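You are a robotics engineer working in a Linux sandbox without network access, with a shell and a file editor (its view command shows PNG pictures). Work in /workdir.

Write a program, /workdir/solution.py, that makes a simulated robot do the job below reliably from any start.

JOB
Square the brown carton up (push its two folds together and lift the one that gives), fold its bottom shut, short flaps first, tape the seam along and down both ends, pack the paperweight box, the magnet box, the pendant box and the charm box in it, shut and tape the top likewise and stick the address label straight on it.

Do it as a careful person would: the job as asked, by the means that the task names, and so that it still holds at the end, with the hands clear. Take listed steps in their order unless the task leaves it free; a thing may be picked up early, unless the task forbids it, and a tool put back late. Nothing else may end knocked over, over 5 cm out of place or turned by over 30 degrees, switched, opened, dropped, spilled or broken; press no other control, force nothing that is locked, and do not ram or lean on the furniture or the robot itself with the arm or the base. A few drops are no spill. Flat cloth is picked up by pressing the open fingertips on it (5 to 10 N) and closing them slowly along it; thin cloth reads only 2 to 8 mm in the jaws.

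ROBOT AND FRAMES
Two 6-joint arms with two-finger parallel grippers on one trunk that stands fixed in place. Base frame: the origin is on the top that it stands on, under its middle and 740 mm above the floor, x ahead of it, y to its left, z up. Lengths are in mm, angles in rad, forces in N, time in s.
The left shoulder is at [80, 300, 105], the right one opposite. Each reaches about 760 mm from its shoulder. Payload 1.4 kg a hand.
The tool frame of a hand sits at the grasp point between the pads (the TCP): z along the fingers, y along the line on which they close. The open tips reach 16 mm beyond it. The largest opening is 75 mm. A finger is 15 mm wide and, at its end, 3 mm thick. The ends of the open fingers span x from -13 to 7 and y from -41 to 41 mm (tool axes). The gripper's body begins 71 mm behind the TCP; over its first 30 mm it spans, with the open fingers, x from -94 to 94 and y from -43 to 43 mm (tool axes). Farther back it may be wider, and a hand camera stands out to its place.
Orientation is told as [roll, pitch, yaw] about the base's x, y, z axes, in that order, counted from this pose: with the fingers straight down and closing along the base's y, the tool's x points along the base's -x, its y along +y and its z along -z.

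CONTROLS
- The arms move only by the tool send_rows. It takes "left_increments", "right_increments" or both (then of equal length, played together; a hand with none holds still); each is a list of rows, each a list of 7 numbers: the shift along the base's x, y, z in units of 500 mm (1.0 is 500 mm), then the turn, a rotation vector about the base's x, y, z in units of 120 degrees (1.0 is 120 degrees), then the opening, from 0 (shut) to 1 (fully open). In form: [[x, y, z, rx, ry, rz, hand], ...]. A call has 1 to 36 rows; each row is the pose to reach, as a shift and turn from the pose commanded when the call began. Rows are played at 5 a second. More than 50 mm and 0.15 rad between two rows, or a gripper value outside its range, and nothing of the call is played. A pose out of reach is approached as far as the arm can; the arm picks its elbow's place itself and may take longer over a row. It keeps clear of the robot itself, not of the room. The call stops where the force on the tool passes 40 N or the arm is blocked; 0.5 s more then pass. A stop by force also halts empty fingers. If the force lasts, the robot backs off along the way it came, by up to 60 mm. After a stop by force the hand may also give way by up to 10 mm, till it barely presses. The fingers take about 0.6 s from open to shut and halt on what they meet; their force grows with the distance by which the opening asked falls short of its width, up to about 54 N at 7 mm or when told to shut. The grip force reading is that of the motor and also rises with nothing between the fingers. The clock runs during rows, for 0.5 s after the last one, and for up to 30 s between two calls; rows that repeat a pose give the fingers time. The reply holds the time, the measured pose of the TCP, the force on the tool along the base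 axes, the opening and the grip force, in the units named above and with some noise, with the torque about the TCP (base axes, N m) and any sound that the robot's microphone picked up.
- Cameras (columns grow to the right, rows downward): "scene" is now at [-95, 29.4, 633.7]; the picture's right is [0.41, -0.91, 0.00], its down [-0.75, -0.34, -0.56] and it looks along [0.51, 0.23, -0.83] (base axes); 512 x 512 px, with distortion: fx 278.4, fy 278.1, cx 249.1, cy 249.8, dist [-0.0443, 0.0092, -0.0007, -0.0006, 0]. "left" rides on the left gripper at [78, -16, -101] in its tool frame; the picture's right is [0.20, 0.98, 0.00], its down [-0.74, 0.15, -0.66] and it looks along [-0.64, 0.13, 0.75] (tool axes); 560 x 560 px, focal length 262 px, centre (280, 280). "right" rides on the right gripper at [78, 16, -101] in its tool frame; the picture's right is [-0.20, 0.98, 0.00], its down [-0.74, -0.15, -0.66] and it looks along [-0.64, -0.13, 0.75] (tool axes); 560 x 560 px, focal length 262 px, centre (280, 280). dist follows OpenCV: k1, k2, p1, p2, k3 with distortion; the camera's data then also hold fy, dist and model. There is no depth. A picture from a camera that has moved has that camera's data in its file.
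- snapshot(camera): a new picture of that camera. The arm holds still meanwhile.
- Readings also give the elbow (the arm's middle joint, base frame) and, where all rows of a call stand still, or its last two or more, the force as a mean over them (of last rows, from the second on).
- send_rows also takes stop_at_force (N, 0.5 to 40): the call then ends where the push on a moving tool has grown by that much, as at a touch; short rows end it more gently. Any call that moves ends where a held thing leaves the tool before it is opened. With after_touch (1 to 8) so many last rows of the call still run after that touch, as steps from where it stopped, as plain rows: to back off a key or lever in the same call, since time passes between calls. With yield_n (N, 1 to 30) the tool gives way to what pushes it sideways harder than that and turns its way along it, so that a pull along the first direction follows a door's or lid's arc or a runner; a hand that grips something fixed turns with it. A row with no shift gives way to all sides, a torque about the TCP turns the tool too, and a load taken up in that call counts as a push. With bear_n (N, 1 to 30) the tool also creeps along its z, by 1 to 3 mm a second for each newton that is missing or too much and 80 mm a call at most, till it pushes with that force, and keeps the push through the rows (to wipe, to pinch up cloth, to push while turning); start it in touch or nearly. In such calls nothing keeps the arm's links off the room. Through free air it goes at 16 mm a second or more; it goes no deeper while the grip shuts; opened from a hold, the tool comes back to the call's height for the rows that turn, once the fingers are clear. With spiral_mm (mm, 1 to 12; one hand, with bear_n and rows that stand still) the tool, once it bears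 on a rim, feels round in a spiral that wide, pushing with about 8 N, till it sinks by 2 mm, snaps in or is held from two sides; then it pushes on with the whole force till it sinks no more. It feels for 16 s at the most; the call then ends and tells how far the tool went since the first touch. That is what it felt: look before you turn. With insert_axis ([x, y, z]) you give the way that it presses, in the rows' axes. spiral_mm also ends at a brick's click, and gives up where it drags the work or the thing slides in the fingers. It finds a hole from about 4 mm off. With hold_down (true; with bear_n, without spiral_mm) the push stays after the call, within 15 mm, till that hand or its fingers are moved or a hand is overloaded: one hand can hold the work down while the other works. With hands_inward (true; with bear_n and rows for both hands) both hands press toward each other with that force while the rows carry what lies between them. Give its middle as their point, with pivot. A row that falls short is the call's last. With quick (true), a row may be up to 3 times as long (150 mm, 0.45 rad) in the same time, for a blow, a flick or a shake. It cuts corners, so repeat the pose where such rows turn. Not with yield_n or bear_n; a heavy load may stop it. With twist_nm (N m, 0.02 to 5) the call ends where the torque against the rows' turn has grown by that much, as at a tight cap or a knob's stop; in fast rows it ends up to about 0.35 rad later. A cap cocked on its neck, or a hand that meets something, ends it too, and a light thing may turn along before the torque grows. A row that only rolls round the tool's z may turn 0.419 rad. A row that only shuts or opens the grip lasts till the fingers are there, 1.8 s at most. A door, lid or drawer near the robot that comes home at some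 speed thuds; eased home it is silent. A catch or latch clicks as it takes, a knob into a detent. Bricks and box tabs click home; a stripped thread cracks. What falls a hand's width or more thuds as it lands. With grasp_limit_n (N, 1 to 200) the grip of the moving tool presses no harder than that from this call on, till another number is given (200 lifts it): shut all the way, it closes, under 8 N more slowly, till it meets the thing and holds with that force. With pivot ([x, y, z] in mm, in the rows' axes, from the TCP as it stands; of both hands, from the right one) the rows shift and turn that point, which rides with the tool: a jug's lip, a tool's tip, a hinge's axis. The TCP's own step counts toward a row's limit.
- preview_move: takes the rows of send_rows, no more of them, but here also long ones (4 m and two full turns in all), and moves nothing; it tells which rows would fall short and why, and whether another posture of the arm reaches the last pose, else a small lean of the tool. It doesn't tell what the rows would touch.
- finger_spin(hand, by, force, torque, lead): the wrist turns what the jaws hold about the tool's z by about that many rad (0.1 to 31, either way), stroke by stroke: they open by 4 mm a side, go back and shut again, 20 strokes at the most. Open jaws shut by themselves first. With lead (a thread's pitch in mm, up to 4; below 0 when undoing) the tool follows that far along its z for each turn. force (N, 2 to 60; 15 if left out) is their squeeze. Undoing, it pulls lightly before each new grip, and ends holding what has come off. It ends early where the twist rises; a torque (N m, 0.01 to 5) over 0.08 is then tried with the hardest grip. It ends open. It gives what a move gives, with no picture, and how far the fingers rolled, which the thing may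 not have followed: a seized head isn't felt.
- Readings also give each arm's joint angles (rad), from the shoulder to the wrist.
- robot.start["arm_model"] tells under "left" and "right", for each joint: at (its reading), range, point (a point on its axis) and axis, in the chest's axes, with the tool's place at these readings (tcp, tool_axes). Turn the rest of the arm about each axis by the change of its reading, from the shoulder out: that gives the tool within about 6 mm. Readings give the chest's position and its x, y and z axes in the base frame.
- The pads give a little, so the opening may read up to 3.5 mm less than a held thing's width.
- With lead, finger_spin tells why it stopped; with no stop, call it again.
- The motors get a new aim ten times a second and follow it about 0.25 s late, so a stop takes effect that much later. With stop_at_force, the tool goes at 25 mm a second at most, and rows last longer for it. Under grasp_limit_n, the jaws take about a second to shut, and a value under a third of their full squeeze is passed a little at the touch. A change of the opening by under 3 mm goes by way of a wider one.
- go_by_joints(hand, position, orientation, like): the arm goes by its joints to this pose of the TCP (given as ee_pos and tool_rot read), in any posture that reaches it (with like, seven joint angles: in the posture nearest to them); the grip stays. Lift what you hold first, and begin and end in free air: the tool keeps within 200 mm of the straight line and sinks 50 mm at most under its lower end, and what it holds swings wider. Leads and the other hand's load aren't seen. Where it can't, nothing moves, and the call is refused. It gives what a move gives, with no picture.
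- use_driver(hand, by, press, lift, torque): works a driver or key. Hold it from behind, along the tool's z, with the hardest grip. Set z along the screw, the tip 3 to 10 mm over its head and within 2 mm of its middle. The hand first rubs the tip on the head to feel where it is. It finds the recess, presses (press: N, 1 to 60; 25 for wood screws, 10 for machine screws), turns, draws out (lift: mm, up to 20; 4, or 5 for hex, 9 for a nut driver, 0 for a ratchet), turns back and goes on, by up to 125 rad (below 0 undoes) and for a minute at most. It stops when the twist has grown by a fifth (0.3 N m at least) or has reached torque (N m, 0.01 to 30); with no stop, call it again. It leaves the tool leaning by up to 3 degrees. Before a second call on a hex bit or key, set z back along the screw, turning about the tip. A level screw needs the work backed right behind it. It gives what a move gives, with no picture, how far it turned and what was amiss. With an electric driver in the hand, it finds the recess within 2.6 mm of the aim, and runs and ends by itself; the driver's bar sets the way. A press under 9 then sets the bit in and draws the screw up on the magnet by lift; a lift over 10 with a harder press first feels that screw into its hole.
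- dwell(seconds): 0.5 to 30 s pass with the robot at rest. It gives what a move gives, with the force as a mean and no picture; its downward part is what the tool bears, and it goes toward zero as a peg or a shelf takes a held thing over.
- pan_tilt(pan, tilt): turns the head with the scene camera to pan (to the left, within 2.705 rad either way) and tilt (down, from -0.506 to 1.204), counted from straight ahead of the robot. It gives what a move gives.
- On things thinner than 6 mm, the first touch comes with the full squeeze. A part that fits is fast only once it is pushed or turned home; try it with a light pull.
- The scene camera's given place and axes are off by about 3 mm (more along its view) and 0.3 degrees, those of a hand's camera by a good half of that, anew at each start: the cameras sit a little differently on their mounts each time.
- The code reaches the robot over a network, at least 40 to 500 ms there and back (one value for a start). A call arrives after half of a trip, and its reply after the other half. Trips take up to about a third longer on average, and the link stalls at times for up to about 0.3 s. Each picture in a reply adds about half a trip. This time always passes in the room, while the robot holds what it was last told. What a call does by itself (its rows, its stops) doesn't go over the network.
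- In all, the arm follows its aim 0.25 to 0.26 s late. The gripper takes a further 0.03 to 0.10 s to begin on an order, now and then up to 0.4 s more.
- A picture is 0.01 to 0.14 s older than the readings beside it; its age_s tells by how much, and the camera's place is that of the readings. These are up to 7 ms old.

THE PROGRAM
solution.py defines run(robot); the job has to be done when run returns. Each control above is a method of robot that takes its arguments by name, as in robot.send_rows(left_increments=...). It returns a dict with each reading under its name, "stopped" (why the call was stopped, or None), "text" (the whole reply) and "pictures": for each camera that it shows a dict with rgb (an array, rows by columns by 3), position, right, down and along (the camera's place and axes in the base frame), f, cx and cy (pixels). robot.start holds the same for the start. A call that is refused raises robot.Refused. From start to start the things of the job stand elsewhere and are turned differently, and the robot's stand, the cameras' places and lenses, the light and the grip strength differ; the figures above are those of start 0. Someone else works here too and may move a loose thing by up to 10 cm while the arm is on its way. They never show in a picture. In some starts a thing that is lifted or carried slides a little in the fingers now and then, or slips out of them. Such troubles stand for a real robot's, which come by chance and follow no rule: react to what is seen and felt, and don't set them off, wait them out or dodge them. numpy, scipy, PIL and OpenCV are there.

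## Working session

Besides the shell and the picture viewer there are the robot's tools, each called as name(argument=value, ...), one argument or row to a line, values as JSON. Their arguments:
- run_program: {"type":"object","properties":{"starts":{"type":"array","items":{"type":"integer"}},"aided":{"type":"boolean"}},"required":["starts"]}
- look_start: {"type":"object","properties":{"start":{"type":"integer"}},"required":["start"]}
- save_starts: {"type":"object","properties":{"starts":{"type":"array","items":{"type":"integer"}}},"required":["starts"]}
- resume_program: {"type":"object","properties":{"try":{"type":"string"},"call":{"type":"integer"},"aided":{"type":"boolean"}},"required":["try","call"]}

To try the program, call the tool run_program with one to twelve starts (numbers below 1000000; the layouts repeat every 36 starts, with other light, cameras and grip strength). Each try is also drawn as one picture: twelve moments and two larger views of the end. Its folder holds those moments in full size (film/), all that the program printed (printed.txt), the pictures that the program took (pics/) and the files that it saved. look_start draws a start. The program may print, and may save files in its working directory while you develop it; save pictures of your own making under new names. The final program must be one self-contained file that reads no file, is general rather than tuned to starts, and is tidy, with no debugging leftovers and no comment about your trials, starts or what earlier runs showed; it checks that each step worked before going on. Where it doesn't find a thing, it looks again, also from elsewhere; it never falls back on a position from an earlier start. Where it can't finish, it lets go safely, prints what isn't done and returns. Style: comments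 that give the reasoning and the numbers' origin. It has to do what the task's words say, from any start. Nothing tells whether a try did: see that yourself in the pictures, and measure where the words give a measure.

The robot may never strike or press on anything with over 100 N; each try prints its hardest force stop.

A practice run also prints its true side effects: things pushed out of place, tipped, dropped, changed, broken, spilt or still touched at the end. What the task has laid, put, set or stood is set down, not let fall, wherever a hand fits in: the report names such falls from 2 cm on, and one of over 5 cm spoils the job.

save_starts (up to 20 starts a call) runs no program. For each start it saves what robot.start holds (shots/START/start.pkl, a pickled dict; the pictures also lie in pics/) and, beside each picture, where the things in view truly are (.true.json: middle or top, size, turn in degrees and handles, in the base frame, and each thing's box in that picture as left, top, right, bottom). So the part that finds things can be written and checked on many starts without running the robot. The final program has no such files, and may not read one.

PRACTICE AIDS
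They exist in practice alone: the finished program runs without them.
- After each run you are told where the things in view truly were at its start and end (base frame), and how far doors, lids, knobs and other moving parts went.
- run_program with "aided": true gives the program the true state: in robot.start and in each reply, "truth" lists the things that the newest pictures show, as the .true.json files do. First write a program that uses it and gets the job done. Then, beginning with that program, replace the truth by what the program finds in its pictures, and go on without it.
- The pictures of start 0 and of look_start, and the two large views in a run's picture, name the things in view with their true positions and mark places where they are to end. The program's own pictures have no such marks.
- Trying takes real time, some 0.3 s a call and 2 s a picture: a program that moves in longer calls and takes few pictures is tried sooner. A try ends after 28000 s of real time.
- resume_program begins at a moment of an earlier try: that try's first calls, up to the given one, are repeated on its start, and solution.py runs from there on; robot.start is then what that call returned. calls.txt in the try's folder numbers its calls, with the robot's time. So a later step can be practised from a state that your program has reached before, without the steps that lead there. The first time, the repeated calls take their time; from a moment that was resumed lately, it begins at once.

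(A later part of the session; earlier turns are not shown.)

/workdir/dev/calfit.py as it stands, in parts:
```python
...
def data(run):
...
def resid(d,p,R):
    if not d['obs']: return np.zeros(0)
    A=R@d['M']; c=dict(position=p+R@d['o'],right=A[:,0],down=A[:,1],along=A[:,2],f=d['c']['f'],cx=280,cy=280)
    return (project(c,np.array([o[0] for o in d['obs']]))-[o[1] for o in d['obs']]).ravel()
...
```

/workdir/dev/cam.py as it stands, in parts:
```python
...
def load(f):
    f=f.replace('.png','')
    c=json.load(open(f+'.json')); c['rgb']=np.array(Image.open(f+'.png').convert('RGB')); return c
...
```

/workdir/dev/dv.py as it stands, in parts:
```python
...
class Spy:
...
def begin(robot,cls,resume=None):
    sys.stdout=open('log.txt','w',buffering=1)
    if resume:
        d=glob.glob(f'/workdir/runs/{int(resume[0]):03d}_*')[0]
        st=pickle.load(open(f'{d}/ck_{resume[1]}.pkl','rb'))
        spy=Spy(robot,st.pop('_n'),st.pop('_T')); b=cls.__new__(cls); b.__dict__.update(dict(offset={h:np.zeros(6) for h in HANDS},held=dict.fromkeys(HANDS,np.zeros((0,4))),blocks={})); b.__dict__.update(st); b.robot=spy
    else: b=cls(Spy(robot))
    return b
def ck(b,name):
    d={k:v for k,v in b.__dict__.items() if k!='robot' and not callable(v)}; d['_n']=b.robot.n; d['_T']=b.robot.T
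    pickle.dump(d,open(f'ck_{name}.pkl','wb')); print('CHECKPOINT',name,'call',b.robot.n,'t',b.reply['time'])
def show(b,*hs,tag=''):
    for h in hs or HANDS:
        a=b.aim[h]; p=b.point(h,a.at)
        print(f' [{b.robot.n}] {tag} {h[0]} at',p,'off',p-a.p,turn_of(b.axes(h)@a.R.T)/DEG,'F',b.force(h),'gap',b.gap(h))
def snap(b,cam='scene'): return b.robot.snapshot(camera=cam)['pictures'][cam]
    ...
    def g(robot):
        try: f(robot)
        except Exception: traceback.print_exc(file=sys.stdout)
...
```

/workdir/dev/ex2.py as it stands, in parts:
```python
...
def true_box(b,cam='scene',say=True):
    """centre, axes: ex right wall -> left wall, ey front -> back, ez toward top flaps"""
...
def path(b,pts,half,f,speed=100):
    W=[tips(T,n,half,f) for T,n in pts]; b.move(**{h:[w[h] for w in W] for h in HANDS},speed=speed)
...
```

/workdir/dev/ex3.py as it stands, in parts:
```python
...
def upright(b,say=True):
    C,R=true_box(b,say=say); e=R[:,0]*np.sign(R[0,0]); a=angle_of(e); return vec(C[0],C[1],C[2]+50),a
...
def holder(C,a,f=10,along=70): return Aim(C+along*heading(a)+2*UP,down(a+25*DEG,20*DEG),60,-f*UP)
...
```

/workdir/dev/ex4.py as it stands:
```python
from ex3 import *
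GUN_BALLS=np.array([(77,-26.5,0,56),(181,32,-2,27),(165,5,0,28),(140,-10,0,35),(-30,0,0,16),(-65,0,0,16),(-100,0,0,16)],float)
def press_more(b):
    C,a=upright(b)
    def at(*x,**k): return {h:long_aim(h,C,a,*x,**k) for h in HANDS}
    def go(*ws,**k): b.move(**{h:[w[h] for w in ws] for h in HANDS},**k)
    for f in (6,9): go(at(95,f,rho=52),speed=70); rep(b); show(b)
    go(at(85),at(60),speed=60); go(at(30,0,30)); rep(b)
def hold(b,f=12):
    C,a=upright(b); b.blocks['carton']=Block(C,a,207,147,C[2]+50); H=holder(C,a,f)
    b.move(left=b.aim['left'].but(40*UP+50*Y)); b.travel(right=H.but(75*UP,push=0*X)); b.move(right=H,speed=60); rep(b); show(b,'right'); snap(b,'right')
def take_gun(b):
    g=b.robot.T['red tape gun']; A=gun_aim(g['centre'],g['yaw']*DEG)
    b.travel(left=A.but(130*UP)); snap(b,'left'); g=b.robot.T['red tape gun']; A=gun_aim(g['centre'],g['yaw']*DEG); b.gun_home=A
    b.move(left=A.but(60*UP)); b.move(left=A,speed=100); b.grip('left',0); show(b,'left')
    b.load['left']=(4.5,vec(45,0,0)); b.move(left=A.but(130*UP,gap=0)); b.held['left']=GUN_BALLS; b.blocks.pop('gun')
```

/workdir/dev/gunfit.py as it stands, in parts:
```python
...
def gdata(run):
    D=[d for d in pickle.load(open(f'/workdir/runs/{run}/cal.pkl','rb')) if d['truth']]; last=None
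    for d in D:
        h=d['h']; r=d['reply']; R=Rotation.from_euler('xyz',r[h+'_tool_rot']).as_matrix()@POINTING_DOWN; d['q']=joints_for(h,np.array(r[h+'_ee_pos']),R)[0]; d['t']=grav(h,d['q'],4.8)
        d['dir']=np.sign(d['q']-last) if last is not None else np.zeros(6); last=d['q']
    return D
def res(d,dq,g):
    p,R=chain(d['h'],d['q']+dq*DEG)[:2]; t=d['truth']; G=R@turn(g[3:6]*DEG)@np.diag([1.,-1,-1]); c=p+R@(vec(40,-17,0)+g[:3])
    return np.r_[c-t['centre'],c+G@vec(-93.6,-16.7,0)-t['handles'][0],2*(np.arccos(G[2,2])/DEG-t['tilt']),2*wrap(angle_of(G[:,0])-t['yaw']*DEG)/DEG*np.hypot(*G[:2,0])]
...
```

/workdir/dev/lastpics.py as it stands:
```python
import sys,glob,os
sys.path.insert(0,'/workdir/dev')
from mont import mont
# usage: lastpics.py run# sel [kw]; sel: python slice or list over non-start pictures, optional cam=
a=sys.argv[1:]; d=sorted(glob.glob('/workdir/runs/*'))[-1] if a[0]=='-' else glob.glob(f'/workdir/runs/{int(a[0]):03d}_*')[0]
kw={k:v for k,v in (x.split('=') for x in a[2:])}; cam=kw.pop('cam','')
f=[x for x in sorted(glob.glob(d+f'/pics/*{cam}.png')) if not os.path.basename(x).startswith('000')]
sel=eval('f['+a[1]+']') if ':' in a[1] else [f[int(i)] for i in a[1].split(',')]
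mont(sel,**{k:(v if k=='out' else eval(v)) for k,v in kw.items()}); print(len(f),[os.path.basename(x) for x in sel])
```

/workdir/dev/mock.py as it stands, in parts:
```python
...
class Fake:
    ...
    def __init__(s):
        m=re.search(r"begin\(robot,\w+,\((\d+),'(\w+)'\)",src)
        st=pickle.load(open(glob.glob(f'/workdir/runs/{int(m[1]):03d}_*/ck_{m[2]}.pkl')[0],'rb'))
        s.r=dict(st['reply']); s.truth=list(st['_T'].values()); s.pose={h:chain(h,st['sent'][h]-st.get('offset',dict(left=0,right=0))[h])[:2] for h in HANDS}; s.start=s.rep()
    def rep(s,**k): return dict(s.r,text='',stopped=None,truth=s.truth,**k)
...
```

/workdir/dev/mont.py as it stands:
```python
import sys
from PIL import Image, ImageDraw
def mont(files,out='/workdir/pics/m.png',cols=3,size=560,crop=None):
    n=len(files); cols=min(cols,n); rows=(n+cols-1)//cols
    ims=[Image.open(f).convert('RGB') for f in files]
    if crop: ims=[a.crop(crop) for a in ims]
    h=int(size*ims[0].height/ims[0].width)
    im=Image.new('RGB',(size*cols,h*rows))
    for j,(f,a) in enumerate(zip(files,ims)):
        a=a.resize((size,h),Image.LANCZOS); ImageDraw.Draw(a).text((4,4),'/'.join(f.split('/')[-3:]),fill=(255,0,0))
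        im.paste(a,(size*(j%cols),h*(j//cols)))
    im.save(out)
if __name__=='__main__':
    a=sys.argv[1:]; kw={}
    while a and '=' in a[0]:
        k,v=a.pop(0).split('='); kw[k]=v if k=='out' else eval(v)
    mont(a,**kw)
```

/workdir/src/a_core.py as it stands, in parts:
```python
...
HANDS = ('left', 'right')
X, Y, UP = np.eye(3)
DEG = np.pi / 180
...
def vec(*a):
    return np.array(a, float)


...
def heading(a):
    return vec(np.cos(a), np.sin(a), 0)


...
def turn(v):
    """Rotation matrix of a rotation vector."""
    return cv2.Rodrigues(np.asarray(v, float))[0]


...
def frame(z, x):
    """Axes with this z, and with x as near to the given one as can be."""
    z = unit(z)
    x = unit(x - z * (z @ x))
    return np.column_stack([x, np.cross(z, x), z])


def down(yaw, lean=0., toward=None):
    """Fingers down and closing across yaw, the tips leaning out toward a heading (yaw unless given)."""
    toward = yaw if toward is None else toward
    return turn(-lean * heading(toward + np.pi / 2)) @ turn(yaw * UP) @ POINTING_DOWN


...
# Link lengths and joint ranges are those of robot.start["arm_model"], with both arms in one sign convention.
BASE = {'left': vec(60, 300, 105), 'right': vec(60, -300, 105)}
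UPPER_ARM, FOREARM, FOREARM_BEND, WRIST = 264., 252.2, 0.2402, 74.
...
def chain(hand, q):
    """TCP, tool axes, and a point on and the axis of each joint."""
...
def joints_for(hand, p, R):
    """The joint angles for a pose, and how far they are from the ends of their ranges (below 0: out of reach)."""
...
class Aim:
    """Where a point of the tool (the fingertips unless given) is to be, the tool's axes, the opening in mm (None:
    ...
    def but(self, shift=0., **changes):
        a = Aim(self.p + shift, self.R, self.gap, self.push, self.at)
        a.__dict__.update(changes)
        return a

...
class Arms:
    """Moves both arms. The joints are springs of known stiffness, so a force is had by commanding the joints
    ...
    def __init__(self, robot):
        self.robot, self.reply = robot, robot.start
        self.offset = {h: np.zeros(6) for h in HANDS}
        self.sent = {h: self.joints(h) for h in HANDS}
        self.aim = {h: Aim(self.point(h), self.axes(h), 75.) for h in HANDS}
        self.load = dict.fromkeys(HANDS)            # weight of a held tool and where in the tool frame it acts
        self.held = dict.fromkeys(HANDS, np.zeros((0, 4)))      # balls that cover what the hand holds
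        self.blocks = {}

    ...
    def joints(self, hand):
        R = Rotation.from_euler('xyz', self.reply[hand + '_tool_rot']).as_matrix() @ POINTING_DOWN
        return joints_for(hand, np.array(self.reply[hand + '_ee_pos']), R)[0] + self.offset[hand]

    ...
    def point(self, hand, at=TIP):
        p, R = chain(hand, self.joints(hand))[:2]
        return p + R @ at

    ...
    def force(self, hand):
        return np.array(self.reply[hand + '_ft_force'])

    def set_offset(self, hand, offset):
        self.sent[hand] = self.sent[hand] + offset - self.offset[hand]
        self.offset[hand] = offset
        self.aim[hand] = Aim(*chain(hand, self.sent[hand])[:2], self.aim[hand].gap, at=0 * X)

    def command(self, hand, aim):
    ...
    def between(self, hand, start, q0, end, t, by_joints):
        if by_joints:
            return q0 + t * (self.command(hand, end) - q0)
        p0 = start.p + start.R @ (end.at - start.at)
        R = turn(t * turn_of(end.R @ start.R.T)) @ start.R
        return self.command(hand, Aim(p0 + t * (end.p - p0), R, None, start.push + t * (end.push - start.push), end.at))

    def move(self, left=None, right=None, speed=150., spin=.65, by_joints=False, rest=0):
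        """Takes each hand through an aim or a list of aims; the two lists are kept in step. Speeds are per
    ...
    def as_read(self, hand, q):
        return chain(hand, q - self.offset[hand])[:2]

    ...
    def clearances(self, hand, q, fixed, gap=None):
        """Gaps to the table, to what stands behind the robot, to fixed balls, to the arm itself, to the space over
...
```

```bash
cd /workdir/dev; cat > /tmp/t2.py <<'E'
import sys; sys.path.insert(0,'/workdir/dev'); sys.argv=['x']
from calfit import *
import gunfit as G
def home(s,h):
    r=pickle.load(open(f'/workdir/shots/{s}/start.pkl','rb')); R=Rotation.from_euler('xyz',r[h+'_tool_rot']).as_matrix()@POINTING_DOWN; return joints_for(h,np.array(r[h+'_ee_pos']),R)[0]
def sh(h,q,off): return chain(h,q)[0]-chain(h,q+off*DEG)[0]
for s in (13,0):
    D=G.gdata(f'048_start{s}')
    for con in (0,1):
        def f(x):
            t=sh('left',home(s,'left'),x[:6]) if con else x[12:15]
            return np.concatenate([G.res(d,x[:6],x[6:12])+np.r_[t,t,0,0] for d in D]+[x*.05])
        r=optimize.least_squares(f,np.zeros(15)); print('gun',s,con,r.x.round(1),sh('left',home(s,'left'),r.x[:6]),f(r.x)[:-15].reshape(-1,8).std(0))
for run in ('041_start13','039_start0','039_start2','039_start8'):
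  D=data(run); s=int(run[9:])
  for h in HANDS:
    E=[d for d in D if d['h']==h]; q0=home(s,h)
    for con in (0,1):
      def f(x):
        e=[]; t=sh(h,q0,x[:6]) if con else x[12:15]
        for d in E:
            p,R=chain(h,d['q']+x[:6]*DEG)[:2]; e.append(resid(d,p+R@x[6:9]+t,R@turn(x[9:12]*DEG)))
        return np.concatenate(e+[x[:6]*.1,x[6:9]*.4,x[9:12]*3,x[12:]*.02])
      r=optimize.least_squares(f,np.zeros(15),loss='soft_l1'); e=f(r.x)[:-15]; print(run,h,con,r.x[:9].round(1),r.x[12:],sh(h,q0,r.x[:6]),e.std().round(2))
E
python3 /tmp/t2.py | cut -c1-220
```

```text
gun 13 0 [  0.    1.1  -0.9  -2.7  -0.2  -1.2   0.3  -0.6  -2.5   0.    4.4  -0.4 -19.6   0.8   0.2] [-15.2   0.4   5. ] [2.2 1.9 2.8 2.2 1.7 2.9 1.8 2.1]
gun 13 1 [ 0.2  1.4 -2.6 -1.1  0.2 -1.2  0.5 -1.7 -3.9 -0.   4.4 -0.5  0.   0.   0. ] [-15.3   0.7  -0.3] [2.4 3.1 3.  2.4 3.1 3.3 1.8 2.1]
gun 0 0 [-0.2  0.5  0.1  0.7 -0.5  0.9  2.5  0.1 -0.6 -0.3  0.5  0.   0.3 -0.4 -1.1] [ 3.3 -0.7  2.5] [1.4 1.  1.9 1.4 1.  1.8 1.  0.7]
gun 0 1 [-0.1  0.7 -1.1  1.9 -0.2  1.1  2.5 -0.9 -1.5 -0.4  0.4 -0.2  0.   0.   0. ] [ 3.5 -0.5 -1.5] [1.6 2.  2.2 1.5 2.1 2.2 1.  0.7]
041_start13 left 0 [ 0.5  1.1 -0.2 -2.8  0.1 -1.8  1.1 -0.5  1.9] [-12.7   3.7   0.7] [-12.8  -1.1   7.4] 0.98
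041_start13 left 1 [ 0.3  1.7  0.  -2.8 -0.2 -1.8  2.2  0.2 -0.1] [0. 0. 0.] [-11.8  -0.5  12.2] 1.06
041_start13 right 0 [-0.2  0.7 -0.  -1.5  0.  -1.  -0.3  0.   0.2] [-5.5  2.   0. ] [-6.8  1.8  5.2] 0.99
041_start13 right 1 [-0.4 -1.2  0.2 -1.5 -0.  -1.7 -0.2  0.4  2.7] [0. 0. 0.] [-5.1  3.5 -4.8] 1.46
039_start0 left 0 [-0.4 -0.1  0.8  0.5 -0.3  1.4  2.8 -0.3 -4.9] [ 7.4 -0.  -1.4] [5.4 0.6 1.8] 0.74
039_start0 left 1 [-0.3 -0.7  0.6  1.  -0.5  1.3  3.1 -0.1 -3.7] [0. 0. 0.] [ 6.8 -0.6 -2.5] 0.99
039_start0 right 0 [-0.1 -0.3  0.2 -0.3  0.8 -1.8 -3.1  0.1 -1. ] [-1.7  3.3 -2.8] [-0.4  4.3 -0.6] 0.78
039_start0 right 1 [ 0.4 -0.6 -0.1 -0.1  1.  -1.4 -2.9 -0.1  0.4] [0. 0. 0.] [-0.3  1.5 -3.2] 0.97
039_start2 left 0 [-0.6  0.4 -0.2  3.3 -1.7 -0.   0.8 -0.5 -2.9] [11.9 -0.  -2.3] [12.8 -1.4 -1.4] 0.84
039_start2 left 1 [-0.8  0.7 -0.3  3.5 -1.8 -0.3  0.9 -0.3 -3.5] [0. 0. 0.] [13.2 -0.6 -0.4] 0.87
039_start2 right 0 [-0.4 -0.2  0.5 -2.3 -2.   1.   1.   0.8  0.2] [-7.  -3.8  1.1] [-7.7 -4.2  2.3] 0.87
039_start2 right 1 [-0.5 -0.6  0.6 -2.3 -2.   1.   1.1  0.8  0.6] [0. 0. 0.] [-7.3 -3.7  0.1] 0.89
039_start8 left 0 [-0.3  1.  -0.5  0.7 -0.1 -4.4  0.4  0.4 -1.7] [ 5.2  3.4 -0.2] [0.9 4.8 3.2] 0.86
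039_start8 left 1 [ 0.1  0.8 -0.6  1.1 -0.5 -4.5  0.8  1.  -0.9] [0. 0. 0.] [1.9 1.6 1.5] 1.36
039_start8 right 0 [-0.5  0.2  0.2  0.  -2.1 -1.4  1.3  0.8 -0.8] [ 1.6 -2.5 -1.5] [ 0.6 -2.1  1.4] 0.95
039_start8 right 1 [-0.5 -0.8  0.2  0.2 -2.1 -0.8  1.1  0.4  0. ] [0. 0. 0.] [ 1.7 -2.7 -3.8] 1.04
```

```bash
cd /workdir
python3 - <<'E'
s=open('src/a_core.py').read()
s=s.replace("BASE = {'left': vec(60, 300, 105), 'right': vec(60, -300, 105)}","NOMINAL_BASE = {'left': vec(60, 300, 105), 'right': vec(60, -300, 105)}\nBASE = dict(NOMINAL_BASE)")
s=s.replace("""joints_for(hand, np.array(self.reply[hand + '_ee_pos']), R)[0]""","""joints_for(hand, self.reply[hand + '_ee_pos'] + self.shift[hand], R)[0]""")
s=s.replace("""        self.offset = {h: np.zeros(6) for h in HANDS}
""","""        self.offset = {h: np.zeros(6) for h in HANDS}
        self.shift = {h: np.zeros(3) for h in HANDS}
""")
s=s.replace("""    def set_offset(self, hand, offset):
""","""    def set_offset(self, hand, offset, shift):
        self.shift[hand], BASE[hand] = shift, NOMINAL_BASE[hand] + shift
""")
s=s.replace("""        return chain(hand, q - self.offset[hand])[:2]""","""        p, R = chain(hand, q - self.offset[hand])[:2]
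        return p - self.shift[hand], R""")
open('src/a_core.py','w').write(s)
s=open('dev/dv.py').read()
s=s.replace("blocks={}))","blocks={},shift={h:np.zeros(3) for h in HANDS}))").replace("b.robot=spy\n","b.robot=spy; BASE.update({h:NOMINAL_BASE[h]+b.shift[h] for h in HANDS})\n")
open('dev/dv.py','w').write(s)
s=open('dev/mock.py').read()
s=s.replace("s.pose={h:chain(h,st['sent'][h]-st.get('offset',dict(left=0,right=0))[h])[:2] for h in HANDS};","s.pose={h:chain(h,st['sent'][h]-st.get('offset',dict(left=0,right=0))[h])[:2] for h in HANDS};")
open('dev/mock.py','w').write(s)
E
cat >> dev/ex4.py <<'E'
def recal(b):
    b.set_offset('left',vec(.2,1.1,-.6,-2.7,0,-1.4)*DEG,vec(-17,1.5,.3)); b.set_offset('right',vec(-.2,.7,0,-1.5,0,-1)*DEG,vec(-5.5,2,0))
def gun_at(P,a,beta,f=0*X,at=vec(169,33,-2)):
    s=heading(a); return Aim(P,frame(heading(a-np.pi/2),-(np.cos(beta*DEG)*s+np.sin(beta*DEG)*UP)),0,f,at)
def gun_rep(b,tag=''):
    C,R=true_box(b); snap(b,'left'); g=b.robot.T['red tape gun']; c=vec(*g['centre']); d=vec(*g['handles'][0])-c; beta=np.arctan2(d[2],d[0])+10.1*DEG
    P=c-141*vec(np.cos(beta),0,np.sin(beta))+50*vec(np.sin(beta),0,-np.cos(beta)); a=b.aim['left']
    print('   ',tag,'roller-C',(P-C).round(),'beta',round(beta/DEG),'tilt',g['tilt'],'model',(b.point('left',a.at)-C).round(),'off',(b.point('left',a.at)-a.p).round(),'F',b.force('left'),'Fr',b.force('right'),[k for k in b.robot.fresh if 'tape' in k and 'gun' not in k] or '')
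E
cat > solution.py <<'E'
import sys; sys.path.insert(0,'/workdir/dev')
from ex4 import *
@guard
def run(robot):
    b=begin(robot,Arms,(47,'edge')); recal(b)
    C,a=upright(b); e,n=heading(a),heading(a+np.pi/2); C=C+2.5*UP; gun_rep(b)
    G=lambda x,z,beta,f:gun_at(C+x*e+z*UP,a,beta,f)
    b.move(left=G(-85,12.5,98,-6*UP),speed=50); gun_rep(b)
    b.move(left=G(-60,12.5,95,-8*UP),speed=50); gun_rep(b); ck(b,'ontop')
    H=holder(C,a); b.move(right=[H.but(30*UP,push=0*X),H.but(70*UP-120*n,push=0*X)]); gun_rep(b)
    b.move(left=G(0,12.5,75,-8*UP),speed=50); gun_rep(b); ck(b,'mid')
    b.move(left=G(50,12.5,55,-8*UP),speed=50); gun_rep(b); ck(b,'far'); snap(b,'right')
E
python3 dev/mock.py "upright=(306,-88,121,0),rep=(300,-100,122,0)"
```

```text
MOCK Traceback (most recent call last):
  File "/workdir/dev/dv.py", line 44, in g
    try: f(robot)
         ~^^^^^^^
  File "solution.py", line 8, in run
    b.move(left=G(-85,12.5,98,-6*UP),speed=50); gun_rep(b)
    ~~~~~~^^^^^^^^^^^^^^^^^^^^^^^^^^^^^^^^^^^^
  File "/workdir/src/a_core.py", line 247, in move
    raise Trouble('the way to a pose passes a twist of the wrist')
dv.Trouble: the way to a pose passes a twist of the wrist
```

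resume_program(
  try="047_start13",
  call=164,
  aided=true,
)

```text
start 13: the program ran to its end; ended at 216 s after 3 calls; force stops 0; side effects: order carton back bottom is still touched; order carton front bottom is still touched; order gun is still touched; picture: runs/049_start13/film.png
truly, at the start (base frame, mm): brown carton middle [247.0, -187.0, 2.0], turned 98.0 degrees; paperweight box middle [182.0, -502.0, 28.0], turned -129.0 degrees; brown carton inside top [292.0, -181.0, 74.0], turned 98.0 degrees; magnet box middle [115.0, -576.0, 28.0], turned -137.0 degrees; pendant box middle [257.0, -568.0, 28.0], turned -134.0 degrees; charm box middle [190.0, -643.0, 28.0], turned -126.0 degrees; address label middle [277.0, 312.0, 75.0], turned 121.0 degrees; brown carton left bottom flap middle [333.0, -205.0, 8.0], turned to 0.0 degrees (shut 90.0, open 0.0); label feeder middle [254.0, 299.0, 38.0], turned 121.0 degrees; brown carton front bottom flap middle [333.0, -175.0, 2.0], turned to 0.0 degrees (shut 90.0, open 0.0); brown carton left wall middle [252.0, -217.0, 8.0], turned to 2.0 degrees (shut 90.0, open 0.0); brown carton left top flap middle [170.0, -229.0, 8.0], turned to 0.0 degrees (shut 90.0, open 0.0); brown carton front top flap middle [162.0, -199.0, 2.0], turned to 0.0 degrees (shut 90.0, open 0.0); red tape gun middle [208.0, 115.0, 29.0], turned -175.0 degrees; brown carton back bottom flap middle [313.0, -37.0, 11.0], turned to 0.0 degrees (shut 90.0, open 0.0); brown carton back wall middle [228.0, -49.0, 11.0], turned to 178.0 degrees (shut 90.0, open 0.0)
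truly, at the end (base frame, mm): brown carton middle [308.0, -16.0, 121.0], turned 179.0 degrees; paperweight box middle [182.0, -502.0, 28.0], turned -129.0 degrees; brown carton inside top [307.0, -87.0, 166.0], turned 179.0 degrees; magnet box middle [115.0, -576.0, 28.0], turned -137.0 degrees; pendant box middle [257.0, -568.0, 28.0], turned -134.0 degrees; charm box middle [190.0, -643.0, 28.0], turned -126.0 degrees; brown carton left bottom flap middle [372.0, -88.0, 168.0], turned to 90.0 degrees (shut 90.0, open 0.0); red tape gun middle [125.0, -88.0, 310.0], turned 4.0 degrees; brown carton front bottom flap middle [307.0, -51.0, 172.0], turned to 90.3 degrees (shut 90.0, open 0.0); brown carton back bottom flap middle [304.0, -124.0, 172.0], turned to 89.8 degrees (shut 90.0, open 0.0); brown carton back wall middle [303.0, -159.0, 121.0], turned to 91.2 degrees (shut 90.0, open 0.0); brown carton right bottom flap middle [239.0, -87.0, 168.0], turned to 90.0 degrees (shut 90.0, open 0.0); brown carton left top flap middle [407.0, -89.0, 39.0], turned to 0.9 degrees (shut 90.0, open 0.0); brown carton right wall middle [204.0, -86.0, 121.0], turned to 88.8 degrees (shut 90.0, open 0.0); brown carton front top flap middle [308.0, -16.0, 35.0], turned to 1.1 degrees (shut 90.0, open 0.0); brown carton right top flap middle [204.0, -86.0, 39.0], turned to 0.1 degrees (shut 90.0, open 0.0)
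truly, parts that move: brown carton left bottom flap turns from 90 (shut) to 0 (open) degrees: 0 at the start, 0 to 90 on the way, 90 at the end; brown carton front bottom flap turns from 90 (shut) to 0 (open) degrees: 0 at the start, 0 to 90.3 on the way, 90.3 at the end; brown carton left wall turns from 90 (shut) to 0 (open) degrees: 2 at the start, 2 to 2 on the way, 2 at the end; brown carton left top flap turns from 90 (shut) to 0 (open) degrees: 0 at the start, 0 to 1 on the way, 0.9 at the end; brown carton front top flap turns from 90 (shut) to 0 (open) degrees: 0 at the start, 0 to 1.1 on the way, 1.1 at the end; brown carton back bottom flap turns from 90 (shut) to 0 (open) degrees: 0 at the start, 0 to 89.8 on the way, 89.8 at the end; brown carton back wall turns from 90 (shut) to 0 (open) degrees: 178 at the start, 91.2 to 178 on the way, 91.2 at the end; brown carton right bottom flap turns from 90 (shut) to 0 (open) degrees: 90 at the start, 90 to 90 on the way, 90 at the end
```

```bash
cd /workdir; dev/log 220; python3 dev/lastpics.py - -3: cam=scene size=520 cols=3 'crop=(130,130,350,350)'
```

```text
/workdir/runs/049_start13 23:08
   BOX [305. -87. 121.] ex [100.  -1.   0.] ez [   0.   -0. -100.] th 89 bb=90 fb=90 lb=90 rb=90
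   BOX [305. -87. 121.] ex [100.  -1.   0.] ez [   0.   -0. -100.] th 89 bb=90 fb=90 lb=90 rb=90
     roller-C [-92.  -1.  68.] beta 107 tilt 90 model [-171.    5.  224.] off [ -7.  -4. -48.] F [-0.9  2.1 -6.1] Fr [0.6 0.  9.9] 
Traceback (most recent call last):
  File "/workdir/dev/dv.py", line 44, in g
    try: f(robot)
         ~^^^^^^^
  File "solution.py", line 8, in run
    b.move(left=G(-85,12.5,98,-6*UP),speed=50); gun_rep(b)
    ~~~~~~^^^^^^^^^^^^^^^^^^^^^^^^^^^^^^^^^^^^
  File "/workdir/src/a_core.py", line 247, in move
    raise Trouble('the way to a pose passes a twist of the wrist')
dv.Trouble: the way to a pose passes a twist of the wrist
2 ['209_scene.png', '210_scene.png']
```

View /workdir/pics/m.png

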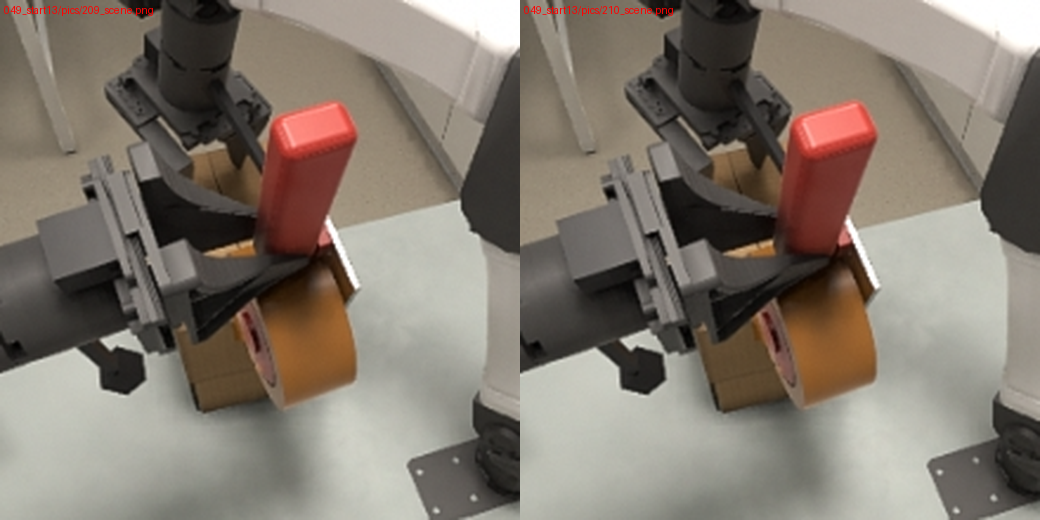

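```bash
cd /workdir; python3 - <<'E'
s=open('src/a_core.py').read()
s=s.replace("""        return self.command(hand, Aim(p0 + t * (end.p - p0), R, None, start.push + t * (end.push - start.push), end.at))
""","""        aim = Aim(p0 + t * (end.p - p0), R, None, start.push + t * (end.push - start.push), end.at)
        return self.command(hand, aim) + (1 - t) * (q0 - self.command(hand, start))     # a change of load fades in
""")
open('src/a_core.py','w').write(s)
E
sed -i "s/C=C+2.5\*UP; gun_rep(b)/C=C+2.5*UP/" solution.py; python3 dev/mock.py "upright=(306,-88,121,0),rep=(300,-100,122,0)"
```

```text
MOCK ok ler-C [-92.   0.  68.] beta 107 tilt 90 model [59.  1. 48.] off [  9.   1. -17.] F [-0.9  2.1 -6.1] Fr [0.6 0.  9.9] 
CHECKPOINT far call 174 t 226.7
```

resume_program(
  try="047_start13",
  call=164,
  aided=true,
)

```text
start 13: the program ran to its end; ended at 231 s after 17 calls; force stops 0; side effects: order gun is still touched; picture: runs/050_start13/film.png
truly, at the start (base frame, mm): brown carton middle [247.0, -187.0, 2.0], turned 98.0 degrees; paperweight box middle [182.0, -502.0, 28.0], turned -129.0 degrees; brown carton inside top [292.0, -181.0, 74.0], turned 98.0 degrees; magnet box middle [115.0, -576.0, 28.0], turned -137.0 degrees; pendant box middle [257.0, -568.0, 28.0], turned -134.0 degrees; charm box middle [190.0, -643.0, 28.0], turned -126.0 degrees; address label middle [277.0, 312.0, 75.0], turned 121.0 degrees; brown carton left bottom flap middle [333.0, -205.0, 8.0], turned to 0.0 degrees (shut 90.0, open 0.0); label feeder middle [254.0, 299.0, 38.0], turned 121.0 degrees; brown carton front bottom flap middle [333.0, -175.0, 2.0], turned to 0.0 degrees (shut 90.0, open 0.0); brown carton left wall middle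 [252.0, -217.0, 8.0], turned to 2.0 degrees (shut 90.0, open 0.0); brown carton left top flap middle [170.0, -229.0, 8.0], turned to 0.0 degrees (shut 90.0, open 0.0); brown carton front top flap middle [162.0, -199.0, 2.0], turned to 0.0 degrees (shut 90.0, open 0.0); red tape gun middle [208.0, 115.0, 29.0], turned -175.0 degrees; brown carton back bottom flap middle [313.0, -37.0, 11.0], turned to 0.0 degrees (shut 90.0, open 0.0); brown carton back wall middle [228.0, -49.0, 11.0], turned to 178.0 degrees (shut 90.0, open 0.0)
truly, at the end (base frame, mm): brown carton middle [308.0, -16.0, 121.0], turned 179.0 degrees; paperweight box middle [182.0, -502.0, 28.0], turned -129.0 degrees; brown carton inside top [307.0, -87.0, 166.0], turned 179.0 degrees; magnet box middle [115.0, -576.0, 28.0], turned -137.0 degrees; charm box middle [190.0, -643.0, 28.0], turned -126.0 degrees; address label middle [277.0, 312.0, 75.0], turned 121.0 degrees; red tape gun middle [387.0, -99.0, 331.0], turned 175.0 degrees; brown carton back bottom flap middle [304.0, -124.0, 172.0], turned to 90.3 degrees (shut 90.0, open 0.0); brown carton left bottom flap middle [372.0, -88.0, 168.0], turned to 90.0 degrees (shut 90.0, open 0.0); brown carton back wall middle [303.0, -159.0, 121.0], turned to 91.2 degrees (shut 90.0, open 0.0); brown carton front bottom flap middle [307.0, -51.0, 172.0], turned to 90.3 degrees (shut 90.0, open 0.0); brown carton right bottom flap middle [239.0, -87.0, 168.0], turned to 90.0 degrees (shut 90.0, open 0.0); brown carton back top flap middle [303.0, -159.0, 35.0], turned to 1.0 degrees (shut 90.0, open 0.0); brown carton right wall middle [204.0, -86.0, 122.0], turned to 88.8 degrees (shut 90.0, open 0.0); brown carton right top flap middle [204.0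, -86.0, 39.0], turned to 0.1 degrees (shut 90.0, open 0.0); brown carton front top flap middle [308.0, -16.0, 35.0], turned to 1.1 degrees (shut 90.0, open 0.0)
truly, parts that move: brown carton left bottom flap turns from 90 (shut) to 0 (open) degrees: 0 at the start, 0 to 90 on the way, 90 at the end; brown carton front bottom flap turns from 90 (shut) to 0 (open) degrees: 0 at the start, 0 to 90.3 on the way, 90.3 at the end; brown carton left wall turns from 90 (shut) to 0 (open) degrees: 2 at the start, 2 to 2 on the way, 2 at the end; brown carton left top flap turns from 90 (shut) to 0 (open) degrees: 0 at the start, 0 to 0.9 on the way, 0.9 at the end; brown carton front top flap turns from 90 (shut) to 0 (open) degrees: 0 at the start, 0 to 1.1 on the way, 1.1 at the end; brown carton back bottom flap turns from 90 (shut) to 0 (open) degrees: 0 at the start, 0 to 90.3 on the way, 90.3 at the end; brown carton back wall turns from 90 (shut) to 0 (open) degrees: 178 at the start, 91.2 to 178 on the way, 91.2 at the end; brown carton right bottom flap turns from 90 (shut) to 0 (open) degrees: 90 at the start, 90 to 90 on the way, 90 at the end
```

```bash
cd /workdir; dev/log 220; python3 dev/lastpics.py - -3: cam=scene size=520 cols=3 'crop=(130,130,350,350)'
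```

```text
/workdir/runs/050_start13 23:09
   BOX [305. -87. 121.] ex [100.  -1.   0.] ez [   0.   -0. -100.] th 89 bb=90 fb=90 lb=90 rb=90
  >> 166 heard: rip
   BOX [306. -88. 121.] ex [100.  -1.   0.] ez [   0.   -0. -100.] th 89 bb=90 fb=90 lb=90 rb=90
     roller-C [-84.  -1.  64.] beta 99 tilt 88 model [-82.   3.  65.] off [3. 2. 0.] F [-2.7  3.3 -0.5] Fr [ 0.3  0.5 10.5] 
  >> 169 heard: rip
   BOX [306. -88. 121.] ex [100.  -1.   0.] ez [   0.   -0. -100.] th 89 bb=90 fb=90 lb=90 rb=90
     roller-C [-67.  -3.  65.] beta 95 tilt 88 model [-65.   1.  64.] off [-5.  0. -2.] F [-2.7  0.3  1.9] Fr [ 1.2 -0.6 10.4] 
CHECKPOINT ontop call 171 t 219.3
   BOX [305. -87. 121.] ex [100.  -1.   0.] ez [   0.   -0. -100.] th 89 bb=90 fb=90 lb=90 rb=90
     roller-C [-67.  -4.  65.] beta 95 tilt 88 model [-65.   1.  63.] off [-5. -0. -2.] F [-1.9  0.9  1.7] Fr [1.1 0.9 0.4] 
  >> 175 heard: rip, rip
   BOX [305. -87. 121.] ex [100.  -1.   0.] ez [   0.   -0. -100.] th 89 bb=90 fb=90 lb=90 rb=90
     roller-C [-6. -8. 65.] beta 76 tilt 88 model [-4.  0. 62.] off [-4.  0. -3.] F [-2.6  1.4  1.1] Fr [ 1.2  0.7 -0.1] 
CHECKPOINT mid call 177 t 226.3
  >> 178 heard: rip, rip
   BOX [305. -87. 121.] ex [100.  -1.  -0.] ez [  -0.   -0. -100.] th 89 bb=90 fb=90 lb=90 rb=90
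     roller-C [ 42. -12.  65.] beta 55 tilt 88 model [47. -1. 61.] off [-3. -0. -4.] F [-6.1  3.6 -1.5] Fr [ 1.6  0.7 -0.2] 
CHECKPOINT far call 180 t 230.1
6 ['218_scene.png', '221_scene.png', '224_scene.png']
```

View /workdir/pics/m.png

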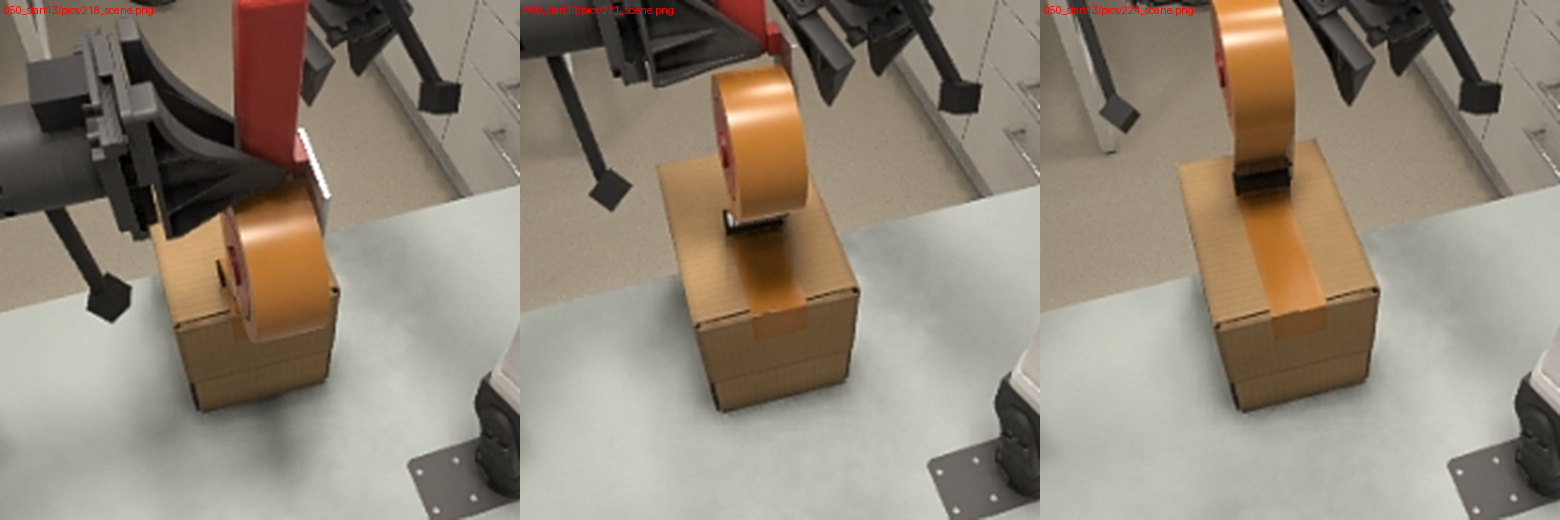

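```bash
cd /workdir; cat > solution.py <<'E'
import sys; sys.path.insert(0,'/workdir/dev')
from ex4 import *
@guard
def run(robot):
    b=begin(robot,Arms,(50,'far'))
    C,a=upright(b); e,n=heading(a),heading(a+np.pi/2); C=C+2.5*UP
    G=lambda x,z,beta,f:gun_at(C+x*e+z*UP+2*n,a,beta,f)
    H=Aim(C-50*e-25*n,down(a+75*DEG,30*DEG),30,-12*UP)
    b.move(right=[H.but(50*UP-100*n,push=0*X),H.but(30*UP,push=0*X)],by_joints=True); b.move(right=H,speed=60); show(b,'right')
    b.move(left=G(95,12.5,35,-6*UP),speed=50); gun_rep(b)
    arc=[G(103.5+12.5*np.sin(t),12.5*np.cos(t),35-15*t/1.57,-4*(np.sin(t)*e+np.cos(t)*UP)) for t in (0,.5,1,1.57)]
    b.move(left=arc,speed=40); gun_rep(b); ck(b,'corner')
    b.move(left=G(116,-50,15,-4*e),speed=40); gun_rep(b); ck(b,'down'); snap(b,'right')
    for beta in (30,42): b.move(left=G(116,-50,beta,-3*e),speed=40); gun_rep(b)
    b.move(left=G(125,-55,45,0*e),speed=40); gun_rep(b)
    b.move(left=G(150,-65,45,0*e),speed=40); gun_rep(b)
    b.move(left=G(190,-65,45,0*e),speed=40); gun_rep(b); ck(b,'off')
E
python3 dev/mock.py "upright=(306,-88,121,0),rep=(300,-100,122,0)"
```

```text
MOCK k(b,'corner')
    ~~~~~~^^^^^^^^^^^^^^^^^^^
  File "/workdir/src/a_core.py", line 242, in move
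    part = {h: [self.between(h, self.aim[h], last[h], ends[h], (k + 1) / count, by_joints)
                ~~~~~~~~~~~~^^^^^^^^^^^^^^^^^^^^^^^^^^^^^^^^^^^^^^^^^^^^^^^^^^^^^^^^^^^^^^
  File "/workdir/src/a_core.py", line 230, in between
    return self.command(hand, aim) + (1 - t) * (q0 - self.command(hand, start))     # a change of load fades in
           ~~~~~~~~~~~~^^^^^^^^^^^
  File "/workdir/src/a_core.py", line 218, in command
    raise Trouble(f'the {hand} hand cannot reach {aim.p.round()} {q.round(2)}')
dv.Trouble: the left hand cannot reach [410. -86. 186.] [-0.4  1.1  0.2  0.2  1.2 -1. ]
```

```bash
cd /workdir; cat > /tmp/t2.py <<'E'
import sys; sys.path.insert(0,'/workdir/dev')
from ex4 import *
st=pickle.load(open(glob.glob('/workdir/runs/050_*/ck_far.pkl')[0],'rb')); b=Arms.__new__(Arms); b.__dict__.update(st); b.blocks={}
def m(C,a,x,z,be):
    A=gun_at(C+x*heading(a)+z*UP,a,be,at=vec(181,32,-2)); q,mm=joints_for('left',A.p-A.R@A.at,A.R); cl=b.clearances('left',q,MAST_BALLS,22)
    return f'{q[2]/DEG:3.0f}/{q[4]/DEG:3.0f}/{min(cl[0],cl[2],cl[3]):3.0f}'
print('elbow/wristyaw/clear: near100 | edge60 edge45 edge30 | down15 down30 down45 | off45')
for z in (174,103):
  for cx,cy,a in ((305,-87,0),(300,-87,10),(280,-87,10),(280,-87,20),(270,-60,10),(260,-60,20),(280,-100,30),(250,-60,0)):
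    C=vec(cx,cy,z); A=a*DEG
    print(z,cx,cy,a,m(C,A,-135,-50,100),'|',*[m(C,A,104,12,be) for be in (60,45,30)],'|',*[m(C,A,116,-50,be) for be in (15,30,45)],'|',m(C,A,150,-55,45))
E
python3 /tmp/t2.py
```

```text
elbow/wristyaw/clear: near100 | edge60 edge45 edge30 | down15 down30 down45 | off45
174 305 -87 0 131/ 10/ 67 |  50/ 63/155  27/ 65/133  14/ 67/113 |  14/ 69/ 91  21/ 68/ 97  48/ 66/ 97 |  14/ 67/ 90
174 300 -87 10 126/ -8/ 60 |  71/ 54/159  62/ 58/158  57/ 60/148 |  59/ 62/ 97  65/ 61/ 97  73/ 58/ 97 |  61/ 60/ 92
174 280 -87 10 126/-12/ 42 |  77/ 53/159  70/ 57/159  66/ 59/154 |  69/ 62/ 97  74/ 60/ 97  80/ 58/ 97 |  70/ 60/ 92
174 280 -87 20 118/-26/ 35 |  89/ 44/159  86/ 49/159  85/ 52/159 |  90/ 55/ 97  92/ 53/ 97  96/ 50/ 97 |  89/ 53/ 92
174 270 -60 10 130/-15/ 33 |  83/ 56/159  77/ 59/159  73/ 62/159 |  77/ 64/ 97  81/ 63/ 97  87/ 60/ 97 |  77/ 62/ 92
174 260 -60 20 123/-30/ 19 |  96/ 46/159  94/ 52/159  93/ 55/159 |  99/ 58/ 97 101/ 56/ 97 104/ 53/ 97 |  97/ 55/ 92
174 280 -100 30 106/-36/ 29 |  98/ 32/159  98/ 38/159 100/ 43/159 | 107/ 47/ 97 108/ 44/ 97 109/ 40/ 97 | 104/ 43/ 92
174 250 -60 0 134/ -5/ 10 |  76/ 63/159  67/ 66/159  61/ 68/151 |  63/ 69/ 97  69/ 68/ 97  77/ 66/ 97 |  66/ 68/ 92
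103 305 -87 0 146/ 10/ 26 |  72/ 63/ 88  57/ 65/ 88  41/ 67/ 88 |  14/ 69/ 26  44/ 68/ 26  63/ 66/ 26 |  44/ 67/ 21
103 300 -87 10 140/ -8/ 26 |  88/ 54/ 88  79/ 58/ 88  71/ 60/ 88 |  65/ 62/ 26  74/ 61/ 26  84/ 58/ 26 |  74/ 60/ 21
103 280 -87 10 140/-12/ 12 |  93/ 53/ 88  85/ 57/ 88  79/ 59/ 88 |  74/ 62/ 26  82/ 60/ 26  91/ 58/ 26 |  81/ 60/ 21
103 280 -87 20 132/-26/ 13 | 105/ 44/ 88 100/ 49/ 88  97/ 52/ 88 |  95/ 55/ 26 100/ 53/ 26 106/ 50/ 26 |  99/ 53/ 21
103 270 -60 10 144/-15/  4 |  99/ 56/ 88  92/ 59/ 88  86/ 62/ 88 |  81/ 64/ 26  89/ 63/ 26  97/ 60/ 26 |  88/ 62/ 21
103 260 -60 20 136/-30/ -5 | 112/ 46/ 88 108/ 52/ 88 105/ 55/ 88 | 103/ 58/ 26 108/ 56/ 26 114/ 53/ 26 | 107/ 55/ 21
103 280 -100 30 119/-36/  7 | 114/ 32/ 88 112/ 38/ 88 111/ 43/ 88 | 112/ 47/ 26 115/ 44/ 26 119/ 40/ 26 | 113/ 43/ 21
103 250 -60 0 150/ -5/-12 |  93/ 63/ 88  83/ 66/ 88  75/ 68/ 88 |  68/ 69/ 26  78/ 68/ 26  88/ 66/ 26 |  77/ 68/ 21
```

```bash
cd /workdir; python3 - <<'E'
s=open('solution.py').read()
s=s.replace("G(95,12.5,35,","G(95,12.5,52,").replace("35-15*t/1.57","52-14*t/1.57").replace("G(116,-50,15,","G(116,-50,27,").replace("for beta in (30,42)","for beta in (38,48)").replace("G(150,-65,45","G(145,-70,50").replace("G(190,-65,45","G(165,-70,60")
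open('solution.py','w').write(s)
E
python3 dev/mock.py "upright=(306,-88,121,0),rep=(300,-100,122,0)"
```

```text
MOCK k(b,'corner')
    ~~~~~~^^^^^^^^^^^^^^^^^^^
  File "/workdir/src/a_core.py", line 242, in move
    part = {h: [self.between(h, self.aim[h], last[h], ends[h], (k + 1) / count, by_joints)
                ~~~~~~~~~~~~^^^^^^^^^^^^^^^^^^^^^^^^^^^^^^^^^^^^^^^^^^^^^^^^^^^^^^^^^^^^^^
  File "/workdir/src/a_core.py", line 230, in between
    return self.command(hand, aim) + (1 - t) * (q0 - self.command(hand, start))     # a change of load fades in
           ~~~~~~~~~~~~^^^^^^^^^^^
  File "/workdir/src/a_core.py", line 218, in command
    raise Trouble(f'the {hand} hand cannot reach {aim.p.round()} {q.round(2)}')
dv.Trouble: the left hand cannot reach [422. -86. 174.] [-0.4  1.1  0.2  0.2  1.2 -0.9]
```

resume_program(
  try="050_start13",
  call=180,
  aided=true,
)

```text
start 13: the program ran to its end; ended at 239 s after 6 calls; force stops 0; side effects: order carton back bottom is still touched; order gun is still touched; picture: runs/051_start13/film.png
truly, at the start (base frame, mm): brown carton middle [247.0, -187.0, 2.0], turned 98.0 degrees; paperweight box middle [182.0, -502.0, 28.0], turned -129.0 degrees; brown carton inside top [292.0, -181.0, 74.0], turned 98.0 degrees; magnet box middle [115.0, -576.0, 28.0], turned -137.0 degrees; pendant box middle [257.0, -568.0, 28.0], turned -134.0 degrees; charm box middle [190.0, -643.0, 28.0], turned -126.0 degrees; address label middle [277.0, 312.0, 75.0], turned 121.0 degrees; brown carton left bottom flap middle [333.0, -205.0, 8.0], turned to 0.0 degrees (shut 90.0, open 0.0); label feeder middle [254.0, 299.0, 38.0], turned 121.0 degrees; brown carton front bottom flap middle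 [333.0, -175.0, 2.0], turned to 0.0 degrees (shut 90.0, open 0.0); brown carton left wall middle [252.0, -217.0, 8.0], turned to 2.0 degrees (shut 90.0, open 0.0); brown carton left top flap middle [170.0, -229.0, 8.0], turned to 0.0 degrees (shut 90.0, open 0.0); brown carton front top flap middle [162.0, -199.0, 2.0], turned to 0.0 degrees (shut 90.0, open 0.0); red tape gun middle [208.0, 115.0, 29.0], turned -175.0 degrees; brown carton back bottom flap middle [313.0, -37.0, 11.0], turned to 0.0 degrees (shut 90.0, open 0.0); brown carton back wall middle [228.0, -49.0, 11.0], turned to 178.0 degrees (shut 90.0, open 0.0)
truly, at the end (base frame, mm): brown carton middle [308.0, -15.0, 121.0], turned 179.0 degrees; paperweight box middle [182.0, -502.0, 28.0], turned -129.0 degrees; brown carton inside top [307.0, -87.0, 166.0], turned 179.0 degrees; pendant box middle [257.0, -568.0, 28.0], turned -134.0 degrees; charm box middle [190.0, -643.0, 28.0], turned -126.0 degrees; address label middle [277.0, 312.0, 75.0], turned 121.0 degrees; brown carton right bottom flap middle [239.0, -87.0, 168.0], turned to 90.0 degrees (shut 90.0, open 0.0); red tape gun middle [441.0, -99.0, 329.0], turned 175.0 degrees; brown carton back bottom flap middle [304.0, -123.0, 172.0], turned to 90.3 degrees (shut 90.0, open 0.0); brown carton right wall middle [204.0, -86.0, 121.0], turned to 88.8 degrees (shut 90.0, open 0.0); brown carton back wall middle [303.0, -159.0, 121.0], turned to 91.2 degrees (shut 90.0, open 0.0); brown carton front bottom flap middle [307.0, -51.0, 172.0], turned to 90.2 degrees (shut 90.0, open 0.0); brown carton right top flap middle [204.0, -86.0, 39.0], turned to 0.1 degrees (shut 90.0, open 0.0); brown carton back top flap middle [303.0, -159.0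, 35.0], turned to 0.8 degrees (shut 90.0, open 0.0); brown carton front top flap middle [308.0, -16.0, 35.0], turned to 1.3 degrees (shut 90.0, open 0.0); leaflet middle [-192.0, -141.0, 133.0], turned 93.0 degrees
truly, parts that move: brown carton left bottom flap turns from 90 (shut) to 0 (open) degrees: 0 at the start, 0 to 90 on the way, 90 at the end; brown carton front bottom flap turns from 90 (shut) to 0 (open) degrees: 0 at the start, 0 to 90.3 on the way, 90.2 at the end; brown carton left wall turns from 90 (shut) to 0 (open) degrees: 2 at the start, 2 to 2 on the way, 2 at the end; brown carton left top flap turns from 90 (shut) to 0 (open) degrees: 0 at the start, 0 to 0.9 on the way, 0.9 at the end; brown carton front top flap turns from 90 (shut) to 0 (open) degrees: 0 at the start, 0 to 1.3 on the way, 1.3 at the end; brown carton back bottom flap turns from 90 (shut) to 0 (open) degrees: 0 at the start, 0 to 90.3 on the way, 90.3 at the end; brown carton back wall turns from 90 (shut) to 0 (open) degrees: 178 at the start, 91.2 to 178 on the way, 91.2 at the end; brown carton right bottom flap turns from 90 (shut) to 0 (open) degrees: 90 at the start, 90 to 90 on the way, 90 at the end
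```

```bash
cd /workdir; dev/log 220; python3 dev/lastpics.py - 2,3,5,7 cam=scene size=400 cols=4 'crop=(130,100,380,350)'
```

```text
/workdir/runs/051_start13 23:12
   BOX [305. -87. 121.] ex [100.  -1.  -0.] ez [  -0.   -0. -100.] th 89 bb=90 fb=90 lb=90 rb=90
 [183]  r at [ 244.  -123.8  172.1] off [-11.2 -12.   -1.9] [-2.7  2.1 -0.3] F [-0.5 -1.6 14. ] gap 30.3
  >> 184 heard: rip
   BOX [305. -87. 121.] ex [100.  -1.   0.] ez [   0.   -0. -100.] th 89 bb=90 fb=90 lb=90 rb=90
     roller-C [ 89. -12.  65.] beta 53 tilt 88 model [94. -0. 60.] off [-1. -1. -5.] F [-8.4  3.3 -4. ] Fr [-0.9 -0.7 14.4] 
Traceback (most recent call last):
  File "/workdir/dev/dv.py", line 44, in g
    try: f(robot)
         ~^^^^^^^
  File "solution.py", line 12, in run
    b.move(left=arc,speed=40); gun_rep(b); ck(b,'corner')
    ~~~~~~^^^^^^^^^^^^^^^^^^^
  File "/workdir/src/a_core.py", line 242, in move
    part = {h: [self.between(h, self.aim[h], last[h], ends[h], (k + 1) / count, by_joints)
                ~~~~~~~~~~~~^^^^^^^^^^^^^^^^^^^^^^^^^^^^^^^^^^^^^^^^^^^^^^^^^^^^^^^^^^^^^^
  File "/workdir/src/a_core.py", line 230, in between
    return self.command(hand, aim) + (1 - t) * (q0 - self.command(hand, start))     # a change of load fades in
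           ~~~~~~~~~~~~^^^^^^^^^^^
  File "/workdir/src/a_core.py", line 218, in command
    raise Trouble(f'the {hand} hand cannot reach {aim.p.round()} {q.round(2)}')
dv.Trouble: the left hand cannot reach [420. -87. 181.] [-0.4  1.1  0.2  0.2  1.2 -0.8]Traceback (most recent call last):
  File "/workdir/dev/lastpics.py", line 8, in <module>
    sel=eval('f['+a[1]+']') if ':' in a[1] else [f[int(i)] for i in a[1].split(',')]
                                                 ~^^^^^^^^
IndexError: list index out of range
```

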